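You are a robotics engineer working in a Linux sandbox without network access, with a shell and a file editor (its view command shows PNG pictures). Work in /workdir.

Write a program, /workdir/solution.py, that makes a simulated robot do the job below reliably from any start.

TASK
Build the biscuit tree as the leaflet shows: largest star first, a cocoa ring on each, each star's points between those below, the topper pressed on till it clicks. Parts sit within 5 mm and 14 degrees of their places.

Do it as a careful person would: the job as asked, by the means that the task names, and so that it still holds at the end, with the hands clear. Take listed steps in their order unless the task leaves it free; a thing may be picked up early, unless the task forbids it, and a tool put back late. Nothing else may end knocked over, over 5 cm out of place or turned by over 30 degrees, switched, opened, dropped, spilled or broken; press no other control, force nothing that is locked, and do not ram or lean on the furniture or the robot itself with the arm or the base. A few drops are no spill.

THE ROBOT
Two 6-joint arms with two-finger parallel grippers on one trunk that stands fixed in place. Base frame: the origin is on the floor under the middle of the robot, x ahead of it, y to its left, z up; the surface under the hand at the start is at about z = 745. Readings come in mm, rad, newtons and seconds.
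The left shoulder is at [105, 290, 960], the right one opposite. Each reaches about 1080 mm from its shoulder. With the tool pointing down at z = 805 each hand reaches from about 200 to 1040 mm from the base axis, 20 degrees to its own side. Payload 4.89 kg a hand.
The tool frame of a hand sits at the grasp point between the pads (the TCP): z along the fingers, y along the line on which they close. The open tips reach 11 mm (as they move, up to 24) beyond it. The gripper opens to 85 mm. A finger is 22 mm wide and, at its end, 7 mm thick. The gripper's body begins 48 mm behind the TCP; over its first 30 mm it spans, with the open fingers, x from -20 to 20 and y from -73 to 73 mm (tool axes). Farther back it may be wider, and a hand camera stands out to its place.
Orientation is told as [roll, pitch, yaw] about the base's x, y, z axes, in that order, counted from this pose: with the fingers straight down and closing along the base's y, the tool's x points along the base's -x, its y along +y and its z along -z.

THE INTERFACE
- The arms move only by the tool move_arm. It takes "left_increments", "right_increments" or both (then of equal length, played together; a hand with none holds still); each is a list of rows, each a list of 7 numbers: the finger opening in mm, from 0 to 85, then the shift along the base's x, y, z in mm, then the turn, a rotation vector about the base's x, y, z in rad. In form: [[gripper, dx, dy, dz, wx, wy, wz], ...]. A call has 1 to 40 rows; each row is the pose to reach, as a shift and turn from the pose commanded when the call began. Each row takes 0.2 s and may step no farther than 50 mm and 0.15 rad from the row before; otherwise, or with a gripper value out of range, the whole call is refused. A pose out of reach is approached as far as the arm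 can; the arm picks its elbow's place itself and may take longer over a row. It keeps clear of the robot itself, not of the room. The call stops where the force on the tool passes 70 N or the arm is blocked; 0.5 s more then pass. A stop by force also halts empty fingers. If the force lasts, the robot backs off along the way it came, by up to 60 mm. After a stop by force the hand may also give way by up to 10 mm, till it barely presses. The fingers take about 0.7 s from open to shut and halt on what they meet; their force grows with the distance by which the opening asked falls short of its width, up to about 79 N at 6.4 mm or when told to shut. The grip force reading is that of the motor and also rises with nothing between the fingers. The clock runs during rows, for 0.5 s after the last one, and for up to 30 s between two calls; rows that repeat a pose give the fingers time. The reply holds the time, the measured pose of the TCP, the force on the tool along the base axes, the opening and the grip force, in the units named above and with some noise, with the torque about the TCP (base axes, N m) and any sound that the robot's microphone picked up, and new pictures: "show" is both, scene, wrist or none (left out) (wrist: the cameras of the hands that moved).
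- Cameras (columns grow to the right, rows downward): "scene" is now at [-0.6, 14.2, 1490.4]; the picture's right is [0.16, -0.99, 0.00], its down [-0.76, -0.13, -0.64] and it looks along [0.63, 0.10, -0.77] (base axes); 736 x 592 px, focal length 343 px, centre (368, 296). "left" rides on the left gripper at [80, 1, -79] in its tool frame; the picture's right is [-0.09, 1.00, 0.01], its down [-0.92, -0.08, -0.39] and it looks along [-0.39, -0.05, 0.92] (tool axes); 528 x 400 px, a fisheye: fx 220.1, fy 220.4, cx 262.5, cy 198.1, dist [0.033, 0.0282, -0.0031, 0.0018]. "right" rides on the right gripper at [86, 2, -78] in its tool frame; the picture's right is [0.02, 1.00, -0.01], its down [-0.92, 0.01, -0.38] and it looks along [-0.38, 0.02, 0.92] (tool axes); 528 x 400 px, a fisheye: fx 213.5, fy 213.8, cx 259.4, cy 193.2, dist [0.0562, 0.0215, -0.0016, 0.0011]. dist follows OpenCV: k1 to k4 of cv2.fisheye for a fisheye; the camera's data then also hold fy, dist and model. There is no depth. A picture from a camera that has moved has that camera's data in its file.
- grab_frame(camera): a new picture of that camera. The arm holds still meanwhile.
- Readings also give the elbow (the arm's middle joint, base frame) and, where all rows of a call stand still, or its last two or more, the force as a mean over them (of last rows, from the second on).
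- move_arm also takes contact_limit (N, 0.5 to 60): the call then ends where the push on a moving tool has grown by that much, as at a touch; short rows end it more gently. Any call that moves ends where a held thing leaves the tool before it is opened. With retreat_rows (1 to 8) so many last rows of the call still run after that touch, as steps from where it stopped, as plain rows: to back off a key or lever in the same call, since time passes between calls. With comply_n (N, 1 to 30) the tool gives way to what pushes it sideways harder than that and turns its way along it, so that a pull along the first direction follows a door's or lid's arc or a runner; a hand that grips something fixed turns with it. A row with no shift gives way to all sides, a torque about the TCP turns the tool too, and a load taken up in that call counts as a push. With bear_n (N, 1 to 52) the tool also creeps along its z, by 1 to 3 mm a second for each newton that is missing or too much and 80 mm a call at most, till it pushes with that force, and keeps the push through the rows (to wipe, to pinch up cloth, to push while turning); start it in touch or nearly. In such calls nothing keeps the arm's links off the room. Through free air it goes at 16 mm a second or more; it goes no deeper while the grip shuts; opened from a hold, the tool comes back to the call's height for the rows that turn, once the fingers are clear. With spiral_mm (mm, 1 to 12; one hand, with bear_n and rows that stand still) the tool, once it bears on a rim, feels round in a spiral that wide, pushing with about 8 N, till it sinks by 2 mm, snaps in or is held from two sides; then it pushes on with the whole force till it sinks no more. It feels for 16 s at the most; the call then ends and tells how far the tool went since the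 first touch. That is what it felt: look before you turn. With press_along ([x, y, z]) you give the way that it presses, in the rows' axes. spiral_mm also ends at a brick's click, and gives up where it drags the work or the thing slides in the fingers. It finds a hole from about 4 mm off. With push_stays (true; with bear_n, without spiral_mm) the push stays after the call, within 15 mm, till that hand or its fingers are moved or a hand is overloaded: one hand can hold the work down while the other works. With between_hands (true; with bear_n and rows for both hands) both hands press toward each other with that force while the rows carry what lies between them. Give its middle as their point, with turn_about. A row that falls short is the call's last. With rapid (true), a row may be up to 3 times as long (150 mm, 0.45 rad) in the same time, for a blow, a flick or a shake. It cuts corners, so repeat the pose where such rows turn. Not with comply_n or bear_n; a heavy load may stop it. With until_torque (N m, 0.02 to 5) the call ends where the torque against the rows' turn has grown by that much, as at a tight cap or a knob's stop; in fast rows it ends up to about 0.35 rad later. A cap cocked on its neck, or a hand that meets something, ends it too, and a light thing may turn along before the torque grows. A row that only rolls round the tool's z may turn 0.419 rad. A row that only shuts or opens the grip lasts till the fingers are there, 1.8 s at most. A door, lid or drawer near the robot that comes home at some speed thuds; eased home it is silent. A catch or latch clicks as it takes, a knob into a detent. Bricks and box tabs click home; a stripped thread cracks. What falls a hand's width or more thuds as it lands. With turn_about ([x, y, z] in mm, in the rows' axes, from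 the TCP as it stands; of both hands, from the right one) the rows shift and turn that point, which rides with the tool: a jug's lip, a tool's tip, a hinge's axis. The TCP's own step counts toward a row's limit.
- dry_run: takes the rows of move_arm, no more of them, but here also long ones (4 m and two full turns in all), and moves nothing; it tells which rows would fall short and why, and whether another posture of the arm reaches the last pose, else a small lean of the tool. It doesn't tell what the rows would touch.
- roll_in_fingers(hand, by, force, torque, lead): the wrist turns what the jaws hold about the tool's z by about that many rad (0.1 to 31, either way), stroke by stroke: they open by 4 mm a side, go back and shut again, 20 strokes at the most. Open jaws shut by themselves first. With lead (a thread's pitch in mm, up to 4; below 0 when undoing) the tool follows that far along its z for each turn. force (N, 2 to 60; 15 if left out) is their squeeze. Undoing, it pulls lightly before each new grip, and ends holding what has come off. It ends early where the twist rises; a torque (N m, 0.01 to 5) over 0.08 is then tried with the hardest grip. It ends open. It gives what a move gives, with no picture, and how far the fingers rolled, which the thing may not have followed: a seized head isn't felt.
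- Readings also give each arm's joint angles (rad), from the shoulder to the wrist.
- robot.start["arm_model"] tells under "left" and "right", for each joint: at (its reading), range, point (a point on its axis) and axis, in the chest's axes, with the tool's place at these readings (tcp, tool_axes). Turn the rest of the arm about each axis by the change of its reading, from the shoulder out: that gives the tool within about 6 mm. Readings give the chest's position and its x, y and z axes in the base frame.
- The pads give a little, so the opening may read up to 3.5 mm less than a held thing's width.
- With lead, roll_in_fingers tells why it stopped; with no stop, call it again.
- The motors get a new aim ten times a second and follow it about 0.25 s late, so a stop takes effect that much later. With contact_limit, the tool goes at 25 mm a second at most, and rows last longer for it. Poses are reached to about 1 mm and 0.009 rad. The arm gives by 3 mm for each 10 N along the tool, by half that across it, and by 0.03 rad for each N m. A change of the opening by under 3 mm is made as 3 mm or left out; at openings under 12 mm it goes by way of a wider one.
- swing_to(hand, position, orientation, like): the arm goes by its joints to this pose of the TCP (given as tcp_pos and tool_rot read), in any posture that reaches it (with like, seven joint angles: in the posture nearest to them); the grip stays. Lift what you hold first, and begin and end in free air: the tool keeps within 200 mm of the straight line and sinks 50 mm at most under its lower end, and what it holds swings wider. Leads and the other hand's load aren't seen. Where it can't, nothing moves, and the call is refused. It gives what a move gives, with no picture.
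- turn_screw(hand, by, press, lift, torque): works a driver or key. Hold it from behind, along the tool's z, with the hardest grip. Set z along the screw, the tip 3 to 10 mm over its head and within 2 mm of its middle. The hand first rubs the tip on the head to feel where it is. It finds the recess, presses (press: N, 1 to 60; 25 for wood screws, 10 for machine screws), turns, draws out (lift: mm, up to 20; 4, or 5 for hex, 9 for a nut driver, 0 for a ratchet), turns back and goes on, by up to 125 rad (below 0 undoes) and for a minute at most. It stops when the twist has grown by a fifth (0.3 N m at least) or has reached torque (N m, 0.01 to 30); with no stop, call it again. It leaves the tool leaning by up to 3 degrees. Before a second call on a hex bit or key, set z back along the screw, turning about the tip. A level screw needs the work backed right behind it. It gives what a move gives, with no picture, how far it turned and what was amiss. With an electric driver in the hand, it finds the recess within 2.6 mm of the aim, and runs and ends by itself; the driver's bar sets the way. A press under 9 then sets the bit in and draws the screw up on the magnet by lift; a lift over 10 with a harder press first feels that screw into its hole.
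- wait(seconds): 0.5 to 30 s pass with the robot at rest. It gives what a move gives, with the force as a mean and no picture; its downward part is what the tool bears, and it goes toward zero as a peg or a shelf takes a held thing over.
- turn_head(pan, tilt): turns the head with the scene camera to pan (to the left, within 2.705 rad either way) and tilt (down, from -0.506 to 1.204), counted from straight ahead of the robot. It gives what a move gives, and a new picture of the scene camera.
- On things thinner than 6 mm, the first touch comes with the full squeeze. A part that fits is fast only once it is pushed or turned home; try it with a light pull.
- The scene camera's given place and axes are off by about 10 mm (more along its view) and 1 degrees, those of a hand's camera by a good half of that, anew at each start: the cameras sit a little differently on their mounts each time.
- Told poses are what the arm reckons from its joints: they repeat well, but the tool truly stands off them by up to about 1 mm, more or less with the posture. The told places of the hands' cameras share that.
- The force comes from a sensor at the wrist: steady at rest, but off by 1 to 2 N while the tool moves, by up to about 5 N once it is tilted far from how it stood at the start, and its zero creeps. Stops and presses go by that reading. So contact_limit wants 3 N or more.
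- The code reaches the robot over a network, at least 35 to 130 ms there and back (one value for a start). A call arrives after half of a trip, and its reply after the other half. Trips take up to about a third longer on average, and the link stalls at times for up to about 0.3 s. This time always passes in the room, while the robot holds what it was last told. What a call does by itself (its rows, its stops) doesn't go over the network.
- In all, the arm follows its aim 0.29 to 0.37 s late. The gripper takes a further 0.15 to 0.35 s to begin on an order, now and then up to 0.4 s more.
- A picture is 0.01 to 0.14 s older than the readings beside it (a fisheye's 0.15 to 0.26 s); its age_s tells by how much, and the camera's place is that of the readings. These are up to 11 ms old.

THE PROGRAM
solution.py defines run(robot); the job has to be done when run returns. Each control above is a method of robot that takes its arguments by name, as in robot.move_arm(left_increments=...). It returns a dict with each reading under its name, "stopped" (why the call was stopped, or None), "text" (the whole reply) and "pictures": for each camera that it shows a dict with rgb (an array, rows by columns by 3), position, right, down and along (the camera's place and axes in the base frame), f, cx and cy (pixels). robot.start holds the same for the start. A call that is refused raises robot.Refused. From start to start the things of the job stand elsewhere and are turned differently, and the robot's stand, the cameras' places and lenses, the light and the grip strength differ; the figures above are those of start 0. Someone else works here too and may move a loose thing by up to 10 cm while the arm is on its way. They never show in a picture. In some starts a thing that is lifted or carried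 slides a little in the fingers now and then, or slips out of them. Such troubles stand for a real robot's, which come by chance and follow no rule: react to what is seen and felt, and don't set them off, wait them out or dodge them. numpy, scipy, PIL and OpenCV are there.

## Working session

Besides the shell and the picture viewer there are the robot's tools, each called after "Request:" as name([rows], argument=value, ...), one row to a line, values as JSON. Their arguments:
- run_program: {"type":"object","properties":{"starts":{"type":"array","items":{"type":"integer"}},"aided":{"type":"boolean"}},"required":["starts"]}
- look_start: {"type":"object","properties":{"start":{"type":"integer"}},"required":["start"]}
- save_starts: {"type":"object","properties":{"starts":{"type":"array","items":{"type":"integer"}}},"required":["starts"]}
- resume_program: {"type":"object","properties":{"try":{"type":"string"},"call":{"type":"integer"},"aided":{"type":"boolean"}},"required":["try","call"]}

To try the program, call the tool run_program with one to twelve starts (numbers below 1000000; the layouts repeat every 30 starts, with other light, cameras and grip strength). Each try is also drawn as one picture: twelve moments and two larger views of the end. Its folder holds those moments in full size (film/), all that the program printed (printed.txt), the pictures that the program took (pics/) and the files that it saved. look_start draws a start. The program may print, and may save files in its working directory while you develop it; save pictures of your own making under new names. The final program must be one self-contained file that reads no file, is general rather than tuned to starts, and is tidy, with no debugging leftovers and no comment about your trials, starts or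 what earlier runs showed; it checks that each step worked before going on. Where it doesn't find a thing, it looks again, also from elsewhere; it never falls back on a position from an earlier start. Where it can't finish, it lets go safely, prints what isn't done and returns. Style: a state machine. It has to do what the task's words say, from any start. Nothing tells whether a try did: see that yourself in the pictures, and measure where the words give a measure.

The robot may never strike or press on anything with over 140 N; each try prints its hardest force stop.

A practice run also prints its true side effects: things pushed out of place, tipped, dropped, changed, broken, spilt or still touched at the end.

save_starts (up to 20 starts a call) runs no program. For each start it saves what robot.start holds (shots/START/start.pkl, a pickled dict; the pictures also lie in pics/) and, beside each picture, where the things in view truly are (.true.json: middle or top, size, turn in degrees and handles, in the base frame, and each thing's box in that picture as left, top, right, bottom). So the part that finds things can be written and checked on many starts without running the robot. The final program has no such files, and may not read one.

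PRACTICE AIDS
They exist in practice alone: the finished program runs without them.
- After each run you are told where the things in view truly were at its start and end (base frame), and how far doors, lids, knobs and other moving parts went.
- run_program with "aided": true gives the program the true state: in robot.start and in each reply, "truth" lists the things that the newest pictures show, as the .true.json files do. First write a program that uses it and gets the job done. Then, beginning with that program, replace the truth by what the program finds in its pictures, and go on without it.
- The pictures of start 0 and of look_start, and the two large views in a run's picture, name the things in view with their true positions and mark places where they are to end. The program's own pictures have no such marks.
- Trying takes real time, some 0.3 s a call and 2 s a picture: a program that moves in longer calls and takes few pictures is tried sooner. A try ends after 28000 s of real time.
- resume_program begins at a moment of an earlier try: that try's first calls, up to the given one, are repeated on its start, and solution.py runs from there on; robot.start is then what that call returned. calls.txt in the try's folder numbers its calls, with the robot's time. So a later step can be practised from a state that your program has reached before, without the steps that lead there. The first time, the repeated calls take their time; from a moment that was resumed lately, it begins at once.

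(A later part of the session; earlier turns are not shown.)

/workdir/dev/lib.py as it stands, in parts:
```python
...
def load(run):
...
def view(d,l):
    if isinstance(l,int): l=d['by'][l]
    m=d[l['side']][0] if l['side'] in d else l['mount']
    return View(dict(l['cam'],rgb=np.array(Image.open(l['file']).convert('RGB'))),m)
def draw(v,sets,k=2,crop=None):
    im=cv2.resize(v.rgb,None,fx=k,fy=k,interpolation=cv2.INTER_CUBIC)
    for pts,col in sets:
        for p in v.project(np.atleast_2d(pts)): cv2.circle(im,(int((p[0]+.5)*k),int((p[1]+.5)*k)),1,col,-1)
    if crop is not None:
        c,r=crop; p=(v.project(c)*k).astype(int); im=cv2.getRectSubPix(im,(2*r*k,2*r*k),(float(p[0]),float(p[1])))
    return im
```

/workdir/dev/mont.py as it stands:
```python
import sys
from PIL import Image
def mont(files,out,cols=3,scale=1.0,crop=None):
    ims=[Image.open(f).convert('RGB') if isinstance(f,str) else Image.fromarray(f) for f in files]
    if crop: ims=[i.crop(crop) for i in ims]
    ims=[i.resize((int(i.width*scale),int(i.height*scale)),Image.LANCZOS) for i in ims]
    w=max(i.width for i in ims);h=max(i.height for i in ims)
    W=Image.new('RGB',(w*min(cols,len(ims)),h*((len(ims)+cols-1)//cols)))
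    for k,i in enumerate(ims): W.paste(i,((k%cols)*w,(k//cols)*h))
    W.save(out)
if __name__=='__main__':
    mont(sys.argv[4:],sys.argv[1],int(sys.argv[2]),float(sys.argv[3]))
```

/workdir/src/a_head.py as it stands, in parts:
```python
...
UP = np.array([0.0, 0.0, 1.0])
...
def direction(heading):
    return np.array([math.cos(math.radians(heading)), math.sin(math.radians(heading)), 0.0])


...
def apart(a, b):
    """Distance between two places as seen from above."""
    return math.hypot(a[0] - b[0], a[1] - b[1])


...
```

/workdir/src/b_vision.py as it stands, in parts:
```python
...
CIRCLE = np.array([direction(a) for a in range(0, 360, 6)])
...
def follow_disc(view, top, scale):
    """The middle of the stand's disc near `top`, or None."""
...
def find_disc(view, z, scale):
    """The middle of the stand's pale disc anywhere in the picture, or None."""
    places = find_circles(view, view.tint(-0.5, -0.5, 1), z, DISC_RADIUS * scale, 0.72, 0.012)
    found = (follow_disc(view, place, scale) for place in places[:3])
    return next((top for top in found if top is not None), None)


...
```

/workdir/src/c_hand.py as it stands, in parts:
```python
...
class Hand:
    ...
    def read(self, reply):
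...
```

```bash
cd /workdir && cat mk.sh ev.sh show.sh dev/hook.py dev/trace.py dev/lib.py; ls dev runs
```

```text
#!/bin/bash
# mk.sh [dev files...]
cd /workdir; cat src/*.py "$@" > solution.py; python3 -c "import ast;ast.parse(open('solution.py').read())"; wc -l solution.py
#!/bin/bash
# events of a run
./show.sh $1 'TROUBLE|SLID|RECHECK|SEARCHED|FINISH|FAIL|heard|left the tool|blocked|press |set foot' 400 | sed -E 's/; the commanded pose[^[]*//; s/move_arm (stopped in)?//' | cut -c1-${2:-170}
#!/bin/bash
# show.sh run pattern
for d in runs/$1_start*; do echo "== $d"; grep -E '^ *[0-9.]+ #' $d/out.txt | grep -E "$2" | sed -E 's/ +/ /g' | cut -c1-${3:-190}; done

# ================= dev hooks
import pickle, time, traceback
np.set_printoptions(suppress=True, precision=2, linewidth=200)
LOG=[]; OUT=open('out.txt','w'); STATE={'clock':0,'truth':None,'n':0}
def dbg(*a): print('%6.1f #%d'%(STATE['clock'],STATE['n']),*[round(float(x),2) if isinstance(x,(float,np.floating)) else x for x in a],file=OUT,flush=True)
class Spy:
    def __init__(s,r): s._r=r; s.start=r.start; s.Refused=r.Refused
    def __getattr__(s,k):
        f=getattr(s._r,k)
        def g(**kw):
            r=f(**kw); STATE['n']+=1
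            STATE['clock']=r.get('clock',STATE['clock'])
            if r.get('truth'): STATE['truth']=r['truth']
            h=[l for l in r.get('text','').splitlines() if l.startswith('heard')]
            if r.get('stopped') or h: dbg('   !!',k,r.get('stopped'),h)
            STATE['text']=r.get('text')
            return r
        return g
_look=Hand.look
def look(self):
    import sys
    STATE['truth']=None
    v=_look(self)
    LOG.append(dict(n=STATE['n'],tag=sys._getframe(1).f_code.co_name,side=self.side,mount=self.mount.copy(),place=self.place.copy(),axes=self.axes.copy(),gap=self.gap,truth=STATE['truth'],cam={k:x for k,x in v.picture.items() if k!='rgb'}))
    return v
Hand.look=look
_go=Hand.go
ERR=[]
def go(self,place,heading=None,lean=None,**kw):
    h=self.heading if heading is None else heading; l=self.lean if lean is None else lean; d=np.linalg.norm(place-self.place)
    r=_go(self,place,heading,lean,**kw)
    ERR.append((d,*(self.place-place),*np.degrees(Rotation.from_matrix(self.axes@attitude(h,l).T).as_rotvec())))
    if np.linalg.norm(self.place-place)>1.5: dbg('   go error',self.side,self.place-place,self.force)
    return r
Hand.go=go
def save(**kw): pickle.dump(dict(log=LOG,err=ERR,**kw),open('log.pkl','wb'))
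def tr(p):
    T=STATE['truth']
    if not T or p is None: return ''
    kind='star bis' if isinstance(p,Star) else 'ring'
    c=[t for t in T if kind in t['name']]
    if not c: return ''
    t=min(c,key=lambda t:np.linalg.norm(np.array(t['centre'])+UP*4.3-p.top))
    return 'TRUE d=%s dyaw=%.0f tilt=%s'%(np.round(np.array(t['centre'])+UP*4.3-p.top,1),wrap(t['yaw']+30-p.yaw,60) if kind!='ring' else wrap(t['yaw']-p.yaw,45),t['tilt'])
def short(p): return None if p is None else '%s %s yaw %.1f sl %s'%(type(p).__name__,np.round(p.top,1),p.yaw%60,np.round(p.slope,1))
def wrapm(cls,name,after):
    f=getattr(cls,name)
    def g(self,*a,**k):
        pre=self.carried() if name=='see_held' else None
        if name.upper() in State.__members__: STATE['state']=name
        try: r=f(self,*a,**k)
        except Trouble as e:
            if name.upper() in State.__members__: dbg('TROUBLE',name,self.stacked,e,self.hand.side,self.hand.place,'h',self.hand.heading,'gf',self.hand.squeeze)
            raise
        after(self,r,a,pre); return r
    setattr(cls,name,g)
def _held(b,r,a,pre):
    big=np.linalg.norm(r.top-pre.top)>2.5 or abs(r.yaw-pre.yaw)>4 or np.abs(r.slope).max()>4
    dbg('  SLID' if big else '  held','d',np.round(r.top-pre.top,1),'dyaw',r.yaw-pre.yaw,'sl',np.round(r.slope,1),'gf',b.hand.squeeze,tr(r))
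wrapm(Builder,'see_held',_held)
AFTER=dict(
 survey=lambda b,r: dbg('survey scale %.3f'%b.scale,'rack',b.rack_z,'yaw',b.table_yaw,'disc',b.disc,len(b.loose)),
 choose=lambda b,r: dbg('CHOOSE',b.stacked,short(b.part)),
 locate=lambda b,r: dbg('  located',short(b.part),tr(b.part)),
 aim=lambda b,r: dbg('  aim',b.hand.side,'h',b.hand.heading,'disc',b.disc),
 check=lambda b,r: dbg('  check' if r is State.CHOOSE else '  RECHECK',r.name,tr(replace(b.part,top=b.seat-UP*THICKNESS*b.scale)) if b.part else ''),
 search=lambda b,r: dbg('SEARCHED',len(b.loose),'of',18-b.stacked,[short(p) for p in b.loose if min(np.linalg.norm(p.top-q) for q in b.posts)>4]),
 recover=lambda b,r: dbg('RECOVER ->',r.name),
 set_topper=lambda b,r: dbg('  set foot-tip',b.hand.place+b.hand.axes@b.held-b.tip),
 finish=lambda b,r: dbg('FINISH',b.stacked,b.topper_home))
for st in State:
    if st is not State.END: wrapm(Builder,st.name.lower(),lambda b,r,a,pre,n=st.name.lower(): AFTER.get(n,lambda b,r:0)(b,r))
wrapm(Builder,'see_topper',lambda b,r,a,pre: dbg('  topper',r and (r.foot-UP*b.level(BOARD_HEIGHT),r.axis)))
wrapm(Builder,'see_socket',lambda b,r,a,pre: dbg('  socket',r-a[0]))
_press=Hand.press
def press(self,most):
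    rec=[]; send=self.send
    def spy(rows): send(rows); rec.append('%.1f:%.0f'%(self.place[2]-B.tip[2],self.force[2]))
    self.send=spy; _press(self,most); del self.send; dbg('  press',self.clicked,self.gap,' '.join(rec[:1]+rec[-4:]))
Hand.press=press
JAW=[]
wrapm(Hand,'set_opening',lambda h,r,a,pre: JAW.append((h.opening,h.gap,h.squeeze)))
_pinch=Hand.pinch
def pinch(self,width,**k):
    JAW.clear(); r=_pinch(self,width,**k)
    dbg('  pinch',B.stacked,self.side,'h %.0f w %.1f'%(self.heading,width),' '.join('%+.2f/%+.1f:%.1f'%(o-width,g-width,f) for o,g,f in JAW[1::2] if f>0.25),r); return r
Hand.pinch=pinch
B=None
_look2=Hand.look
def look2(self):
    v=_look2(self); LOG[-1]['tag']=STATE.get('state')
    p=B.carried() if B.taken_at and isinstance(B.held,tuple) else B.part
    LOG[-1].update(k=B.stacked,disc=B.disc,heading=self.heading,lean=self.lean,part=p and (type(p).__name__,dict(vars(p))))
    return v
Hand.look=look2
def run(robot):
    global B
    B=Builder(Spy(robot))
    try: B.run()
    except Exception: dbg(traceback.format_exc()); dbg('FAIL',traceback.format_exc().splitlines()[-1]); print('exception')
    save(scale=B.scale,rack=B.rack_z,**{h.side:(h.mount,B.rack_z) for h in B.hands})
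import sys,pickle,json,time,glob,os
from PIL import Image
exec(''.join(open(f).read() for f in sorted(glob.glob('/workdir/src/*.py'))))
np.set_printoptions(suppress=True,precision=2,linewidth=200)
sys.path.insert(0,'/workdir/dev')
from mont import mont
def load(run):
    d=pickle.load(open(f'/workdir/runs/{run}/log.pkl','rb'))
    files=sorted(glob.glob(f'/workdir/runs/{run}/pics/*.png'),key=lambda f:int(os.path.basename(f).split('_')[0]))
    files=[f for f in files if not os.path.basename(f).startswith('000_') and 'scene' not in f]
    pos={f:json.load(open(f[:-3]+'json'))['position'] for f in files}
    for l in d['log']:
        l['file']=next((f for f in files if np.allclose(pos[f],l['cam']['position'],atol=0.06)),None)
        if l['file']: files=files[files.index(l['file'])+1:]
    d['by']={l['n']:l for l in d['log']}
    return d
def view(d,l):
    if isinstance(l,int): l=d['by'][l]
    m=d[l['side']][0] if l['side'] in d else l['mount']
    return View(dict(l['cam'],rgb=np.array(Image.open(l['file']).convert('RGB'))),m)
def draw(v,sets,k=2,crop=None):
    im=cv2.resize(v.rgb,None,fx=k,fy=k,interpolation=cv2.INTER_CUBIC)
    for pts,col in sets:
        for p in v.project(np.atleast_2d(pts)): cv2.circle(im,(int((p[0]+.5)*k),int((p[1]+.5)*k)),1,col,-1)
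    if crop is not None:
        c,r=crop; p=(v.project(c)*k).astype(int); im=cv2.getRectSubPix(im,(2*r*k,2*r*k),(float(p[0]),float(p[1])))
    return im
dev:
base.py
cam.py
e1.py
e10.py
e11.py
e2.py
e3.py
e4.py
e5.py
e6.py
e7.py
e8.py
e9.py
hook.py
kin.py
lib.py
mont.py
t1.py
t10.py
t11.py
t2.py
t3.py
t4.py
t5.py
t6.py
t7.py
t8.py
t9.py
trace.py

runs:
002_start1
003_start0
004_start0
005_start0
006_start0
007_start1
007_start2
007_start3
008_start0
008_start1
009_start0
009_start2
009_start3
009_start4
010_start3
010_start4
011_start0
011_start2
011_start4
011_start8
012_start0
012_start2
012_start8
013_start0
013_start2
013_start8
014_start0
014_start2
014_start4
014_start8
015_start0
015_start1
015_start2
015_start3
015_start5
015_start6
015_start7
015_start9
016_start0
016_start10
016_start11
016_start2
016_start3
016_start4
016_start6
016_start9
```

```bash
cd /workdir && head -30 runs/016_start0/out.txt | cut -c1-260; echo ------; head -34 runs/016_start6/out.txt | cut -c1-260; echo -----; grep -n "CHOOSE 2" -A22 runs/016_start2/out.txt | cut -c1-260
```

```text
  49.3 #28 survey scale 1.000 rack 790.81 yaw 9.2 disc [562.43 163.73 763.42] 18
  49.3 #28 CHOOSE 0 Star [622.1 548.6 791. ] yaw 18.4 sl [0. 0.]
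  61.6 #31   located Star [622.6 548.9 791. ] yaw 18.4 sl [0. 0.] TRUE d=[0.4 0.1 0.3] dyaw=-0 tilt=0
  81.9 #43   pinch 0 left h 302 w 53.4 +0.06/+0.2:2.1 True
  84.1 #45   SLID d [ 0.8 -0.2 -6.7] dyaw -0.33 sl [9.8 6.8] gf 1.8 TRUE d=[-0.3  0.3 -1.1] dyaw=1 tilt=13
  90.5 #48   SLID d [ -3.8   8.7 -20.6] dyaw 0.93 sl [46.2 20.2] gf 1.6 TRUE d=[-1.   2.1 -0.4] dyaw=13 tilt=51
  93.5 #49    !! move_arm None ['heard: crash']
  93.5 #50 TROUBLE aim 0 the biscuit is not in the fingers as it should be left [561.2 182.2 983.3] h 292.36 gf 0.1
  98.0 #53 RECOVER -> INSPECT
 102.7 #58   RECHECK SEARCH 
 145.0 #74 SEARCHED 15 of 18 []
 145.0 #74 TROUBLE choose 0 the next biscuit was not found right [ 514.9 -109.7  980.8] h 40 gf 0.0
 156.5 #77 RECOVER -> INSPECT
 163.6 #82   RECHECK SEARCH 
 204.1 #97 SEARCHED 17 of 18 []
 204.1 #97 TROUBLE choose 0 the next biscuit was not found left [482.4 369.2 980.7] h 320 gf 0.1
 216.3 #100 RECOVER -> INSPECT
 223.0 #105   RECHECK SEARCH 
 264.8 #120 SEARCHED 16 of 18 []
 264.8 #120 TROUBLE choose 0 the next biscuit was not found right [580.3 -68.4 980.4] h 40 gf 0.1
 277.6 #123 RECOVER -> INSPECT
 285.0 #128   RECHECK SEARCH 
 326.1 #143 SEARCHED 17 of 18 []
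 326.1 #143 TROUBLE choose 0 the next biscuit was not found left [404.3 408.5 980.8] h 320 gf 0.1
 339.0 #146 RECOVER -> INSPECT
 345.8 #151   RECHECK SEARCH 
 387.4 #166 SEARCHED 17 of 18 []
 387.4 #166 TROUBLE choose 0 the next biscuit was not found right [ 594.5 -169.8  980.8] h 40 gf 0.1
 399.9 #169 RECOVER -> INSPECT
 407.2 #174   RECHECK SEARCH 
------
  48.8 #27 survey scale 1.006 rack 801.6 yaw 8.81 disc [666.   -74.39 774.04] 18
  48.8 #27 CHOOSE 0 Star [617.8 181.1 800.9] yaw 41.5 sl [0. 0.]
  63.0 #30   located Star [618.1 180.8 800.9] yaw 41.4 sl [0. 0.] TRUE d=[-0.1  0.2  0.4] dyaw=-0 tilt=0
  82.9 #42   pinch 0 left h 298 w 53.6 +0.02/+0.4:3.1 True
  85.0 #44   held d [-0.2  0.3  0.3] dyaw -0.1 sl [-0.1  0.2] gf 3.0 TRUE d=[0.2 0.  0.2] dyaw=-0 tilt=0
  89.9 #47   held d [-0.3 -0.   0.3] dyaw -0.31 sl [-0.1  0.4] gf 2.9 TRUE d=[ 0.8 -0.1  0.1] dyaw=0 tilt=0
  92.6 #49   held d [-0.   0.1 -0. ] dyaw 0.15 sl [0.  0.3] gf 3.1 TRUE d=[ 0.8 -0.8 -0.2] dyaw=0 tilt=0
  92.6 #49   aim left h 265.56 disc [656.63 -64.52 774.04]
  96.2 #50    !! move_arm stopped in row 13 (left hand): the force on the tool changed by as much as was asked; the commanded pose now lies on the row's line, as far along as the tool got []
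  96.2 #50    go error left [  0.51  -0.17 136.03] [-2.5 -1.2 -0.9]
  96.2 #50 TROUBLE thread 0 the biscuit did not go down the dowel left [651.2 -22.3 933.4] h 265.56 gf 2.2
  97.8 #51 RECOVER -> AIM
 101.1 #54   SLID d [ 0.5  3.2 20. ] dyaw 0.22 sl [-17.5   0.6] gf 2.6 TRUE d=[ 0.5 -1.6  0.5] dyaw=1 tilt=17
 101.1 #54 TROUBLE aim 0 the stand was not seen left [523.7  26.7 992.6] h 265.41 gf 2.6
 103.0 #55 RECOVER -> PUT_BACK
 122.2 #63 RECOVER -> INSPECT
 127.8 #68   RECHECK SEARCH 
 171.8 #86 SEARCHED 18 of 18 ['Star [619.5 174.4 809. ] yaw 40.8 sl [0. 0.]']
 171.8 #86 TROUBLE choose 0 the next biscuit was not found right [ 583.  -393.   991.4] h 40 gf 0.0
 183.4 #89 RECOVER -> INSPECT
 190.7 #94   RECHECK SEARCH 
 231.6 #109 SEARCHED 17 of 18 []
 231.6 #109 TROUBLE choose 0 the next biscuit was not found left [626.  245.7 991.8] h 320 gf 0.1
 244.3 #112 RECOVER -> INSPECT
 250.9 #117   RECHECK SEARCH 
 293.0 #133 SEARCHED 17 of 18 []
 293.0 #133 TROUBLE choose 0 the next biscuit was not found right [ 504.4 -354.3  991.4] h 40 gf 0.1
 305.3 #136 RECOVER -> INSPECT
 312.5 #141   RECHECK SEARCH 
 354.1 #156 SEARCHED 18 of 18 ['Star [621.2 176.4 801.6] yaw 42.1 sl [0. 0.]']
 354.1 #156 TROUBLE choose 0 the next biscuit was not found left [640.7 143.6 991.3] h 320 gf 0.1
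 366.4 #159 RECOVER -> INSPECT
 373.0 #164   RECHECK SEARCH 
 415.8 #180 SEARCHED 15 of 18 []
-----
18: 179.7 #97 CHOOSE 2 Star [ 745.  -143.8  801.9] yaw 3.7 sl [0. 0.]
19- 186.3 #101   located Star [ 745.4 -143.7  801.9] yaw 3.6 sl [0. 0.] TRUE d=[-0.4 -0.3  0.4] dyaw=0 tilt=0
20- 217.7 #121   pinch 2 right h 107 w 52.5 -0.91/-0.5:2.0 True
21- 219.8 #123   held d [ 0.3 -0.2 -1.3] dyaw 0.25 sl [-2.6 -1.3] gf 1.8 TRUE d=[-0.1 -0.1 -0.9] dyaw=0 tilt=3
22- 225.2 #126   SLID d [ -1.1  -6.7 -25.6] dyaw 0.2 sl [-48.1   3.8] gf 1.7 TRUE d=[-0.4 -3.6  0.4] dyaw=11 tilt=49
23- 228.2 #128   SLID d [-1.6  4.1  1.6] dyaw 3.9 sl [-42.    2.4] gf 3.6 TRUE d=[ 0.2 -2.8  0.6] dyaw=8 tilt=42
24- 229.4 #130   SLID d [-0.5  0.1 -0.2] dyaw -0.11 sl [-41.9   5.4] gf 2.4 TRUE d=[-0.7 -3.2  0.3] dyaw=8 tilt=42
25- 230.7 #132   SLID d [ 0.1  0.2 -0. ] dyaw -0.09 sl [-41.9   5.4] gf 3.2 TRUE d=[-0.5 -3.1  0.4] dyaw=8 tilt=43
26- 230.7 #132   aim right h 81.58 disc [639.62  65.09 773.08]
27- 245.7 #137   check CHOOSE TRUE d=[3.4 1.9 0.9] dyaw=0 tilt=0
28- 245.7 #137 CHOOSE 3 Ring [448.5 267.4 800.7] yaw 8.6 sl [0. 0.]
29- 254.9 #142   located Ring [447.7 267.8 800.7] yaw 8.6 sl [0. 0.] TRUE d=[0.3 0.2 1.6] dyaw=-1 tilt=0
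30- 279.9 #158   pinch 3 left h 256 w 26.4 -1.08/-0.4:3.3 True
31- 282.1 #160   held d [-0.   0.2  0. ] dyaw 0.0 sl [0. 0.] gf 2.2 TRUE d=[0.3 0.2 1.4] dyaw=0 tilt=0
32- 286.6 #163   held d [0.3 0.1 0. ] dyaw 0.0 sl [ 0.2 -0.1] gf 2.5 TRUE d=[0.2 0.5 1.5] dyaw=-0 tilt=0
33- 288.8 #165   held d [0. 0. 0.] dyaw 0.0 sl [ 0.1 -0.1] gf 2.8 TRUE d=[-0.1  0.5  2. ] dyaw=-0 tilt=0
34- 288.8 #165   aim left h 287.75 disc [642.05  65.85 773.08]
35- 303.0 #170   check CHOOSE TRUE d=[0.9 1.1 0.1] dyaw=-14 tilt=0
36- 303.0 #170 CHOOSE 4 Star [646.6 492.6 800.7] yaw 55.2 sl [0. 0.]
37- 310.7 #174   located Star [647.4 492.1 800.7] yaw 55.0 sl [0. 0.] TRUE d=[0.6 0.9 1.6] dyaw=-0 tilt=0
38- 339.4 #192   pinch 4 left h 337 w 48.3 -0.78/+0.1:2.6 True
39- 341.5 #194   held d [-0.2  0.3  0.8] dyaw 0.06 sl [-0.1  0.4] gf 1.8 TRUE d=[0.8 0.6 0.4] dyaw=-0 tilt=0
40- 347.7 #197   held d [0.  0.2 0.3] dyaw 0.1 sl [-0.2  0. ] gf 2.6 TRUE d=[0.8 0.2 0.3] dyaw=0 tilt=0
```

```bash
cd /workdir && ./show.sh 016 'pinch (0|2|4|6) ' 250; ./show.sh 015 'pinch (0|2|4) ' 250
```

```text
== runs/016_start0
 81.9 #43 pinch 0 left h 302 w 53.4 +0.06/+0.2:2.1 True
== runs/016_start10
 87.9 #47 pinch 0 left h 304 w 53.5 -1.11/-0.5:3.9 True
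 203.2 #113 pinch 2 left h 281 w 49.7 -0.26/-0.1:1.1 -0.84/-0.1:0.6 -0.96/-0.1:4.1 True
 316.8 #177 pinch 4 left h 292 w 46.3 -0.81/-0.4:3.3 True
 444.0 #250 pinch 6 right h 80 w 70.7 -0.25/-0.3:0.4 -1.09/-0.3:3.2 True
== runs/016_start11
 84.7 #45 pinch 0 left h 292 w 52.0 -0.38/+0.4:4.3 True
 186.7 #101 pinch 2 left h 238 w 48.6 -0.06/+0.2:2.1 True
 302.5 #166 pinch 4 right h 108 w 45.5 -0.99/-0.3:4.0 True
 424.8 #236 pinch 6 right h 70 w 69.6 -1.07/-0.8:2.6 True
== runs/016_start2
 97.6 #53 pinch 0 left h 285 w 56.0 -0.42/-0.1:1.3 -0.92/-0.1:0.5 -1.04/-0.1:2.6 True
 217.7 #121 pinch 2 right h 107 w 52.5 -0.91/-0.5:2.0 True
 339.4 #192 pinch 4 left h 337 w 48.3 -0.78/+0.1:2.6 True
 462.3 #262 pinch 6 left h 301 w 45.0 -0.57/-0.5:1.7 -1.15/-0.5:2.8 True
== runs/016_start3
 93.9 #50 pinch 0 left h 271 w 52.9 -1.28/-0.5:3.3 True
 209.9 #112 pinch 2 left h 275 w 49.4 -1.26/-0.6:2.6 True
 332.9 #178 pinch 4 left h 275 w 45.7 -1.24/-0.5:3.8 True
 461.6 #249 pinch 6 right h 52 w 69.4 -0.32/-0.2:0.6 -1.12/-0.2:3.1 True
== runs/016_start4
 85.5 #46 pinch 0 left h 285 w 55.1 -0.57/-0.3:3.3 True
 194.3 #106 pinch 2 left h 293 w 51.4 +1.50/+1.7:0.3 +1.00/+1.1:0.5 -1.02/-0.2:5.0 True
 311.1 #171 pinch 4 right h 104 w 47.6 +0.39/+1.1:0.4 -0.61/+0.1:3.1 True
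 415.3 #231 pinch 6 right h 74 w 44.1 -0.65/+0.0:1.9 True
== runs/016_start6
 82.9 #42 pinch 0 left h 298 w 53.6 +0.02/+0.4:3.1 True
== runs/016_start9
 86.2 #49 pinch 0 left h 306 w 54.8 -0.26/+0.0:0.6 -0.66/+0.0:0.8 -0.90/+0.0:4.6 True
 195.7 #114 pinch 2 right h 77 w 50.8 -0.43/+0.0:3.8 True
 302.8 #179 pinch 4 left h 253 w 47.9 -0.56/-0.6:1.1 -1.28/-0.6:4.7 True
 411.1 #247 pinch 6 left h 256 w 44.2 -0.62/-0.6:1.0 -1.22/-0.6:1.0 -1.34/-0.6:4.9 True
== runs/015_start0
== runs/015_start1
== runs/015_start2
== runs/015_start3
== runs/015_start5
== runs/015_start6
== runs/015_start7
== runs/015_start9
```

```bash
cd /workdir && ./ev.sh 015 | head -60; cat > dev/t12.py <<'E'
exec(open('/workdir/dev/lib.py').read())
d=load('016_start6')
for l in d['log'][:22]:
    st=[t for t in (l['truth'] or []) if 'stand' in t['name']]
    print(l['n'],l['tag'],l['side'],l['place'],l['disc'],st[0] if st else None)
E
python3 dev/t12.py | cut -c1-330
```

```text
== runs/015_start0
 88.8 #42 !!  row 3 (left hand): the held thing left the tool['heard: crash']
 97.8 #48 FAIL <run_path>.Trouble: the fingers found nothing
== runs/015_start1
1033.1 #623 !!  row 3 (right hand): the held thing left the tool[]
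1042.1 #629 FAIL <run_path>.Trouble: the topper is not in the fingers as it should be
== runs/015_start2
 207.4 #110 !!  row 3 (right hand): the held thing left the tool['heard: crash']
 213.3 #114 FAIL <run_path>.Trouble: the fingers found nothing
== runs/015_start3
 89.8 #41 !!  row 3 (left hand): the held thing left the tool['heard: crash']
 99.4 #47 FAIL <run_path>.Trouble: the fingers found nothing
== runs/015_start5
1025.0 #588 FAIL <run_path>.Trouble: the biscuit is not in the fingers as it should be
== runs/015_start6
 169.3 #85 FAIL <run_path>.Trouble: the left hand did not get where it was sent
== runs/015_start7
 476.4 #275 FAIL <run_path>.Trouble: the biscuit is not in the fingers as it should be
== runs/015_start9
 60.9 #26 FAIL <run_path>.Trouble: the left hand did not get where it was sent
1 find_stand left [ 554.4   82.1 1102.6] None None
2 find_stand right [ 473.9 -387.3 1078.2] None None
6 survey left [ 636.1  255.3 1040.9] [666.   -74.39 763.9 ] None
8 survey left [630.4 307.8 901.6] [666.   -74.39 763.9 ] None
10 survey left [605.  272.4 950.8] [666.   -74.39 763.9 ] None
12 survey left [557.4 272.2 941.2] [666.   -74.39 763.9 ] None
14 survey left [592.  308.3 901.3] [666.   -74.39 763.9 ] None
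16 survey left [594.2 297.7 981.5] [666.   -74.39 763.9 ] None
17 survey right [ 636.1 -404.7 1040.9] [666.   -74.39 763.9 ] None
19 survey right [ 630.4 -466.4  901.3] [666.   -74.39 763.9 ] None
21 survey right [ 605.4 -431.8  951.8] [666.   -74.39 763.9 ] None
23 survey right [ 557.2 -431.6  941.2] [666.   -74.39 763.9 ] None
25 survey right [ 592.2 -478.2  901.6] [666.   -74.39 763.9 ] None
27 survey right [ 595.4 -457.3  981.5] [666.   -74.39 763.9 ] None
30 locate left [582.2 227.3 851.7] [666.   -74.39 774.04] None
44 take left [589.5 213.1 825.2] [666.   -74.39 774.04] None
47 aim left [534.2  16.5 992. ] [666.   -74.39 774.04] None
49 aim left [650.9 -22.  967.3] [656.63 -64.52 774.04] None
54 aim left [523.7  26.7 992.6] [656.63 -64.52 774.04] None
65 inspect left [637.7  13.  992. ] [656.63 -64.52 774.04] None
68 check left [645.5 -14.3 840.3] [657.74 -63.13 774.04] None
72 search left [619.3 173.7 991.3] [657.74 -63.13 774.04] None
```

```bash
cd /workdir && ls runs/016_start6 shots/6 shots/6/pics; cat > dev/t12.py <<'E'
exec(open('/workdir/dev/lib.py').read())
for f in glob.glob('/workdir/shots/6/pics/*.true.json'):
    T=json.load(open(f))
    T=T if isinstance(T,list) else T.get('things',T)
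    for t in T:
        if 'stand' in t['name']: print(f,t)
d=load('016_start6')
ims=[]
for n in (47,49,54,65,68):
    l=d['by'][n]; v=view(d,l)
    st=[t for t in (l['truth'] or []) if 'stand' in t['name']]
    disc=np.array([656.63,-64.52,774.04])
    print(n,follow_disc(v,disc,d['scale']),find_disc(v,disc[2],d['scale']),st)
    ims.append(draw(v,[(disc+62*d['scale']*CIRCLE,(255,0,0)),(disc+UP*167*d['scale'],(0,0,255))],2))
mont(ims[:4],'/tmp/a.png',2)
E
python3 dev/t12.py | cut -c1-330
```

```text
runs/016_start6:
calls.txt
film
film.png
log.pkl
out.txt
pics
printed.txt
solution.py

shots/6:
pics
start.pkl

shots/6/pics:
000_left.json
000_left.png
000_left.true.json
000_right.json
000_right.png
000_right.true.json
000_scene.json
000_scene.png
000_scene.true.json
47 [656.62 -64.51 774.04] [656.66 -64.52 774.04] []
49 [659.24 -65.07 774.04] None []
54 None None []
65 [657.73 -63.12 774.04] [657.73 -63.12 774.04] []
68 [657.42 -62.87 774.04] [657.43 -62.87 774.04] []
```

View /tmp/a.png

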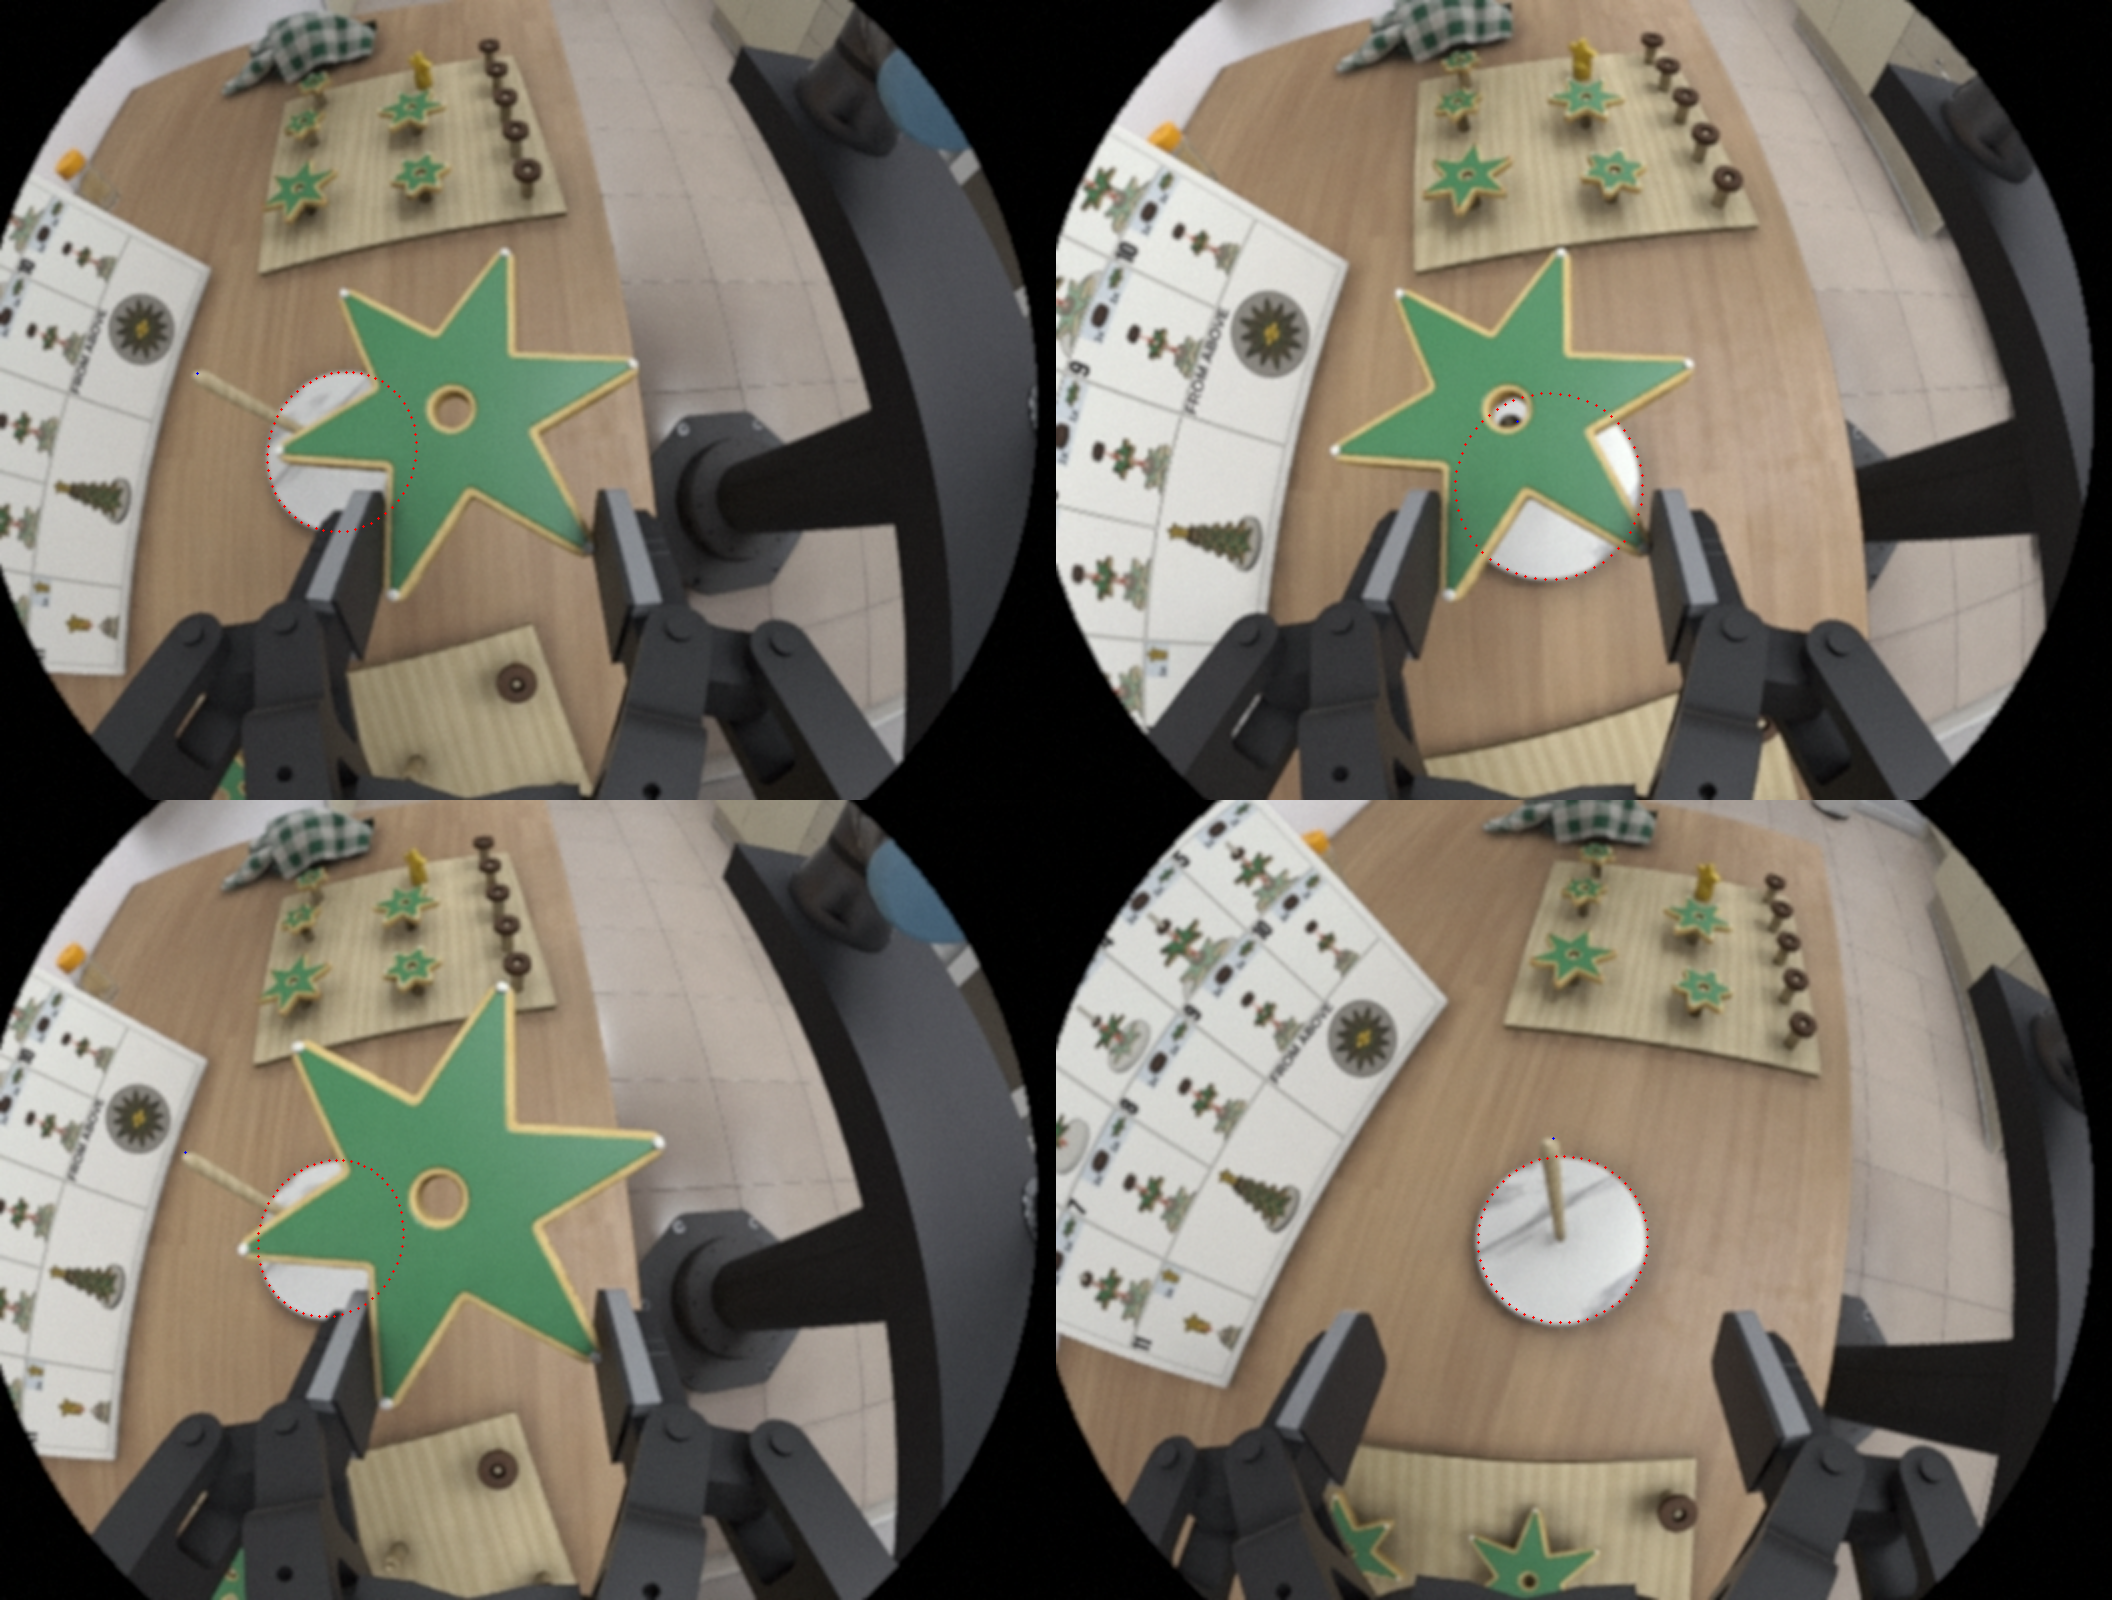

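```bash
cd /workdir && cat > dev/t12.py <<'E'
exec(open('/workdir/dev/lib.py').read())
for run in sorted(glob.glob('/workdir/runs/016_*')):
    d=pickle.load(open(run+'/log.pkl','rb'))
    S=[(l['n'],t) for l in d['log'] for t in (l['truth'] or []) if 'stand' in t['name']]
    print(run,len(S),S[0] if S else None,S[-1][1]['centre'] if S else None, 'scale',d['scale'],'rack',d['rack'])
    if not S: continue
    L=[l for l in d['log'] if l['tag']=='aim']
    last={l['k']:l for l in L}
    for k,l in last.items():
        c=np.array(min(S,key=lambda s:abs(s[0]-l['n']))[1]['centre'])
        top=l['part'][1]['top']
        t=min(l['truth'],key=lambda t:np.linalg.norm(np.array(t['centre'])-top)) if l['truth'] else None
        if t is None: continue
        h=direction(l['heading']); R=np.array([h,np.cross(UP,h)])
        print('  ',k,l['side'][0],'h %.0f'%l['heading'],'disc err',R@(l['disc']-c),'held err',R@(top-t['centre']),'true miss',R@(np.array(t['centre'])-c), '%.1f'%apart(t['centre'],c))
E
python3 dev/t12.py | cut -c1-250
```

```text
/workdir/runs/016_start0 0 None None scale 0.9996721691288262 rack 790.8075782317749
/workdir/runs/016_start10 0 None None scale 1.0018378928812746 rack 787.1749168882001
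/workdir/runs/016_start11 0 None None scale 0.9767238226101153 rack 794.0505018326787
/workdir/runs/016_start2 0 None None scale 1.037985380032266 rack 801.5249726409172
/workdir/runs/016_start3 0 None None scale 0.9687020496717789 rack 784.8074119252663
/workdir/runs/016_start4 0 None None scale 1.02783430374617 rack 800.9748824882463
/workdir/runs/016_start6 0 None None scale 1.0058102108076956 rack 801.5974536748419
/workdir/runs/016_start9 0 None None scale 1.0152355178053716 rack 783.201688763504
```

```bash
cd /workdir && cat > dev/t12.py <<'E'
exec(open('/workdir/dev/lib.py').read())
from collections import Counter
for run in sorted(glob.glob('/workdir/runs/016_*')):
    d=pickle.load(open(run+'/log.pkl','rb'))
    print(run,Counter(t['name'] for l in d['log'] for t in (l['truth'] or [])))
print(d['log'][-1]['truth'])
E
python3 dev/t12.py | cut -c1-1800; cat runs/016_start9/printed.txt; ls runs/016_start9/film | head -30; ls runs/016_start9/pics | tail -5
```

```text
/workdir/runs/016_start0 Counter({'iced star biscuit': 528, 'cocoa ring biscuit': 528})
/workdir/runs/016_start10 Counter({'iced star biscuit': 904, 'cocoa ring biscuit': 904})
/workdir/runs/016_start11 Counter({'iced star biscuit': 920, 'cocoa ring biscuit': 920})
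/workdir/runs/016_start2 Counter({'iced star biscuit': 960, 'cocoa ring biscuit': 960})
/workdir/runs/016_start3 Counter({'iced star biscuit': 1120, 'cocoa ring biscuit': 1120})
/workdir/runs/016_start4 Counter({'iced star biscuit': 1272, 'cocoa ring biscuit': 1272})
/workdir/runs/016_start6 Counter({'iced star biscuit': 472, 'cocoa ring biscuit': 472})
/workdir/runs/016_start9 Counter({'iced star biscuit': 912, 'cocoa ring biscuit': 912})
[{'name': 'iced star biscuit', 'centre': [653.0, 20.0, 760.0], 'size': [93.0, 107.0, 9.0], 'yaw': -156.0, 'tilt': 0, 'foot_top_z': [755.0, 764.0]}, {'name': 'cocoa ring biscuit', 'centre': [653.0, 21.0, 906.0], 'size': [27.0, 27.0, 9.0], 'yaw': -113.0, 'tilt': 0, 'foot_top_z': [902.0, 911.0]}, {'name': 'iced star biscuit', 'centre': [653.0, 22.0, 777.0], 'size': [86.0, 99.0, 9.0], 'yaw': -6.0, 'tilt': 0, 'foot_top_z': [773.0, 781.0]}, {'name': 'cocoa ring biscuit', 'centre': [653.0, 21.0, 889.0], 'size': [27.0, 27.0, 9.0], 'yaw': -113.0, 'tilt': 0, 'foot_top_z': [884.0, 893.0]}, {'name': 'iced star biscuit', 'centre': [652.0, 21.0, 794.0], 'size': [79.0, 91.0, 9.0], 'yaw': 24.0, 'tilt': 0, 'foot_top_z': [790.0, 798.0]}, {'name': 'cocoa ring biscuit', 'centre': [653.0, 21.0, 854.0], 'size': [27.0, 27.0, 9.0], 'yaw': -113.0, 'tilt': 0, 'foot_top_z': [850.0, 859.0]}, {'name': 'iced star biscuit', 'centre': [652.0, 21.0, 811.0], 'size': [72.0, 83.0, 9.0], 'yaw': 114.0, 'tilt': 0, 'foot_top_z': [807.0, 816.0]}, {'name': 'cocoa ring biscuit', 'centre': [653.0, 21.0, 803.0], 'size': [27.0, 27.0, 9.0], 'yaw': -113.0, 'tilt': 0, 'foot_top_z': [798.0, 807.0]}, {'name': 'iced star biscuit', 'centre': [654.0, 22.0, 828.0], 'size': [66.0, 76.0, 9.0], 'yaw': 24.0, 'tilt': 0, 'foot_top_z': [824.0, 833.0]}, {'name': 'cocoa ring biscuit', 'centre': [653.0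, 22.0, 768.0], 'size': [27.0, 27.0, 9.0], 'yaw': -124.0, 'tilt': 0, 'foot_top_z': [764.0, 773.0]}, {'name': 'iced star biscuit', 'centre': [654.0, 21.0, 846.0], 'size': [59.0, 68.0, 9.0], 'yaw': -66.0, 'tilt': 0, 'foot_top_z': [841.0, 850.0]}, {'name': 'cocoa ring biscuit', 'centre': [653.0, 21.0, 785.0], 'size': [27.0, 27.0, 9.0], 'yaw': -123.0, 'tilt': 0, 'foot_top_z': [781.0, 790.0]}, {'name': 'iced star biscuit', 'centre': [653.0, 
The tree is built and the topper has clicked.
00_0s.png
01_36s.png
02_80s.png
03_128s.png
04_182s.png
05_263s.png
06_411s.png
07_567s.png
08_738s.png
09_865s.png
10_1012s.png
11_1137s.png
747_right.png
751_right.json
751_right.png
753_right.json
753_right.png
```

```bash
cd /workdir && cat > dev/t12.py <<'E'
exec(open('/workdir/dev/lib.py').read())
for run in ['016_start2','016_start3','016_start9']:
    d=pickle.load(open('/workdir/runs/'+run+'/log.pkl','rb'))
    c=np.mean([t['centre'] for t in d['log'][-1]['truth']],axis=0)
    print(run,c, 'scale',d['scale'],'rack',d['rack'])
    L=[l for l in d['log'] if l['tag']=='aim']
    last={l['k']:l for l in L}
    for k,l in last.items():
        top=l['part'][1]['top']
        t=min(l['truth'],key=lambda t:np.linalg.norm(np.array(t['centre'])-top)) if l['truth'] else None
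        if apart(t['centre'],top)>8: t=None
        print('  ',k,l['side'][0],'h %.0f'%l['heading'],'disc err',(l['disc']-c)[:2],*(['held err',(top-t['centre'])[:2],'true miss', '%.1f'%apart(t['centre'],c)] if t else []))
E
python3 dev/t12.py | cut -c1-250
cat > dev/t13.py <<'E'
exec(open('/workdir/dev/lib.py').read())
ims=[]
for run in ['016_start0','016_start2','016_start3','016_start4','016_start6','016_start9','016_start10','016_start11','015_start1','015_start5','015_start7','014_start8']:
    d=load(run)
    L=[l for l in d['log'] if l['tag'] in('aim','set_topper')]
    for l,l2 in ((L[0],L[1]),(L[-2],L[-1])):
        v=view(d,l); tip=l2['disc']+UP*167*d['scale']
        ims.append(draw(v,[(tip,(255,0,0))],4,(tip,35)))
mont(ims,'/tmp/a.png',6)
E
python3 dev/t13.py
```

```text
016_start2 [643.31  67.12 844.94] scale 1.037985380032266 rack 801.5249726409172
   0 l h 296 disc err [-5.42 -3.48] held err [ 0.02 -0.2 ] true miss 6.2
   1 r h 98 disc err [-3.52 -1.89] held err [-0.04  1.05] true miss 4.6
   2 r h 82 disc err [-3.69 -2.04] held err [0.33 2.85] true miss 6.7
   3 l h 288 disc err [-1.26 -1.27] held err [ 0.08 -0.51] true miss 1.3
   4 l h 295 disc err [-1.46 -1.04] held err [-0.63 -0.15] true miss 1.7
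   5 r h 98 disc err [-0.29  0.29] held err [-0.5   0.14] true miss 0.7
   6 l h 302 disc err [-1.78 -1.1 ] held err [-0.68  0.02] true miss 1.7
   7 r h 98 disc err [-0.33  0.  ] held err [-0.17  0.01] true miss 0.3
   8 r h 73 disc err [0.39 0.35] held err [0.49 0.24] true miss 0.3
   9 l h 288 disc err [-0.89 -0.82] held err [0.34 0.36] true miss 1.7
   10 l h 313 disc err [-1.03 -1.26] held err [-0.91 -0.04] true miss 1.2
   11 r h 98 disc err [-0.19  0.58] held err [-0.67  0.57] true miss 0.7
   12 r h 103 disc err [-0.24  0.56] held err [0.27 1.08] true miss 0.3
   13 l h 288 disc err [-1.12 -0.79] held err [-0.29  0.24] true miss 1.7
   14 r h 73 disc err [0.54 0.48] held err [ 0.1  -0.08] true miss 0.7
   15 r h 98 disc err [-0.24 -0.01] held err [0.33 0.55] true miss 0.3
   16 r h 103 disc err [0.03 0.69] held err [0.5  0.92] true miss 0.3
   17 l h 288 disc err [-1.16 -1.1 ] held err [-0.88 -0.09] true miss 1.2
016_start3 [595.5  184.81 825.62] scale 0.9687020496717789 rack 784.8074119252663
   0 l h 279 disc err [-1.78  0.64] held err [-1.26  0.18] true miss 0.5
   1 r h 81 disc err [0.72 0.56] held err [0.7  1.36] true miss 1.0
   2 l h 249 disc err [-1.06  0.41] held err [0.01 0.27] true miss 0.5
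   3 r h 81 disc err [0.53 0.42] held err [1.14 0.07] true miss 0.5
   4 l h 254 disc err [-1.47  0.86] held err [-0.75  0.94] true miss 0.5
   5 l h 271 disc err [-0.86  0.34] held err [-0.37  0.85] true miss 1.0
   6 r h 86 disc err [0.77 0.71] held err [0.51 0.18] true miss 0.5
   7 r h 81 disc err [0.44 0.57] held err [0.71 0.58] true miss 0.5
   8 r h 86 disc err [0.94 0.99] held err [0.81 0.97] true miss 0.5
   9 l h 271 disc err [-0.73  0.82] held err [-0.02  0.75] true miss 0.5
   10 l h 296 disc err [-1.2   0.54] held err [-0.3  -0.03] true miss 0.5
   11 r h 81 disc err [0.73 0.54] held err [1.08 0.41] true miss 0.5
   12 r h 86 disc err [1.25 1.1 ] held err [0.95 1.36] true miss 0.5
   13 l h 271 disc err [-0.57  0.35] held err [-0.29  0.12] true miss 0.5
   14 r h 56 disc err [1.11 0.73] held err [ 1.34 -0.07] true miss 0.5
   15 r h 81 disc err [1.04 0.58] held err [0.52 0.29] true miss 0.5
   16 r h 86 disc err [0.73 0.98] held err [0.66 0.79] true miss 0.5
   17 l h 271 disc err [-0.84  0.45] held err [-1.16  0.13] true miss 0.5
016_start9 [653.    21.19 826.31] scale 1.0152355178053716 rack 783.201688763504
   0 l h 278 disc err [-0.43  0.05] held err [0.21 0.62] true miss 1.0
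   1 r h 79 disc err [ 0.39 -0.18] held err [ 1.03 -0.56] true miss 1.3
   2 r h 67 disc err [0.54 0.04] held err [ 0.66 -0.93] true miss 0.8
   3 r h 79 disc err [ 0.77 -0.13] held err [ 1.33 -0.06] true miss 0.2
   4 l h 277 disc err [0.03 0.14] held err [0.68 0.57] true miss 1.0
   5 l h 269 disc err [-0.01  0.15] held err [-0.05  0.48] true miss 0.2
   6 l h 246 disc err [-0.42  0.27] held err [0.54 0.59] true miss 1.0
   7 r h 79 disc err [ 0.52 -0.19] held err [ 1.03 -0.21] true miss 0.2
   8 r h 53 disc err [ 1.25 -0.13] held err [ 0.91 -0.06] true miss 0.2
   9 r h 79 disc err [0.99 0.09] held err [ 1.16 -0.51] true miss 0.8
   10 l h 294 disc err [0.85 0.03] held err [0.73 0.29] true miss 0.2
   11 l h 269 disc err [0.08 0.07] held err [ 0.37 -0.11] true miss 0.2
   12 r h 85 disc err [1.12 0.81] held err [ 1.23 -0.14] true miss 0.8
   13 r h 79 disc err [0.61 0.12] held err [ 1.   -0.41] true miss 0.8
   14 r h 54 disc err [1.19 0.46] held err [0.75 0.46] true miss 1.0
   15 l h 269 disc err [ 0.65 -0.04] held err [0.74 0.19] true miss 0.2
   16 r h 84 disc err [0.75 0.3 ] held err [1.   0.62] true miss 0.2
   17 l h 269 disc err [0.4  0.44] held err [0.16 0.2 ] true miss 0.2Traceback (most recent call last):
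  File "/workdir/dev/t13.py", line 6, in <module>
    for l,l2 in ((L[0],L[1]),(L[-2],L[-1])):
                  ~^^^
IndexError: list index out of range
```

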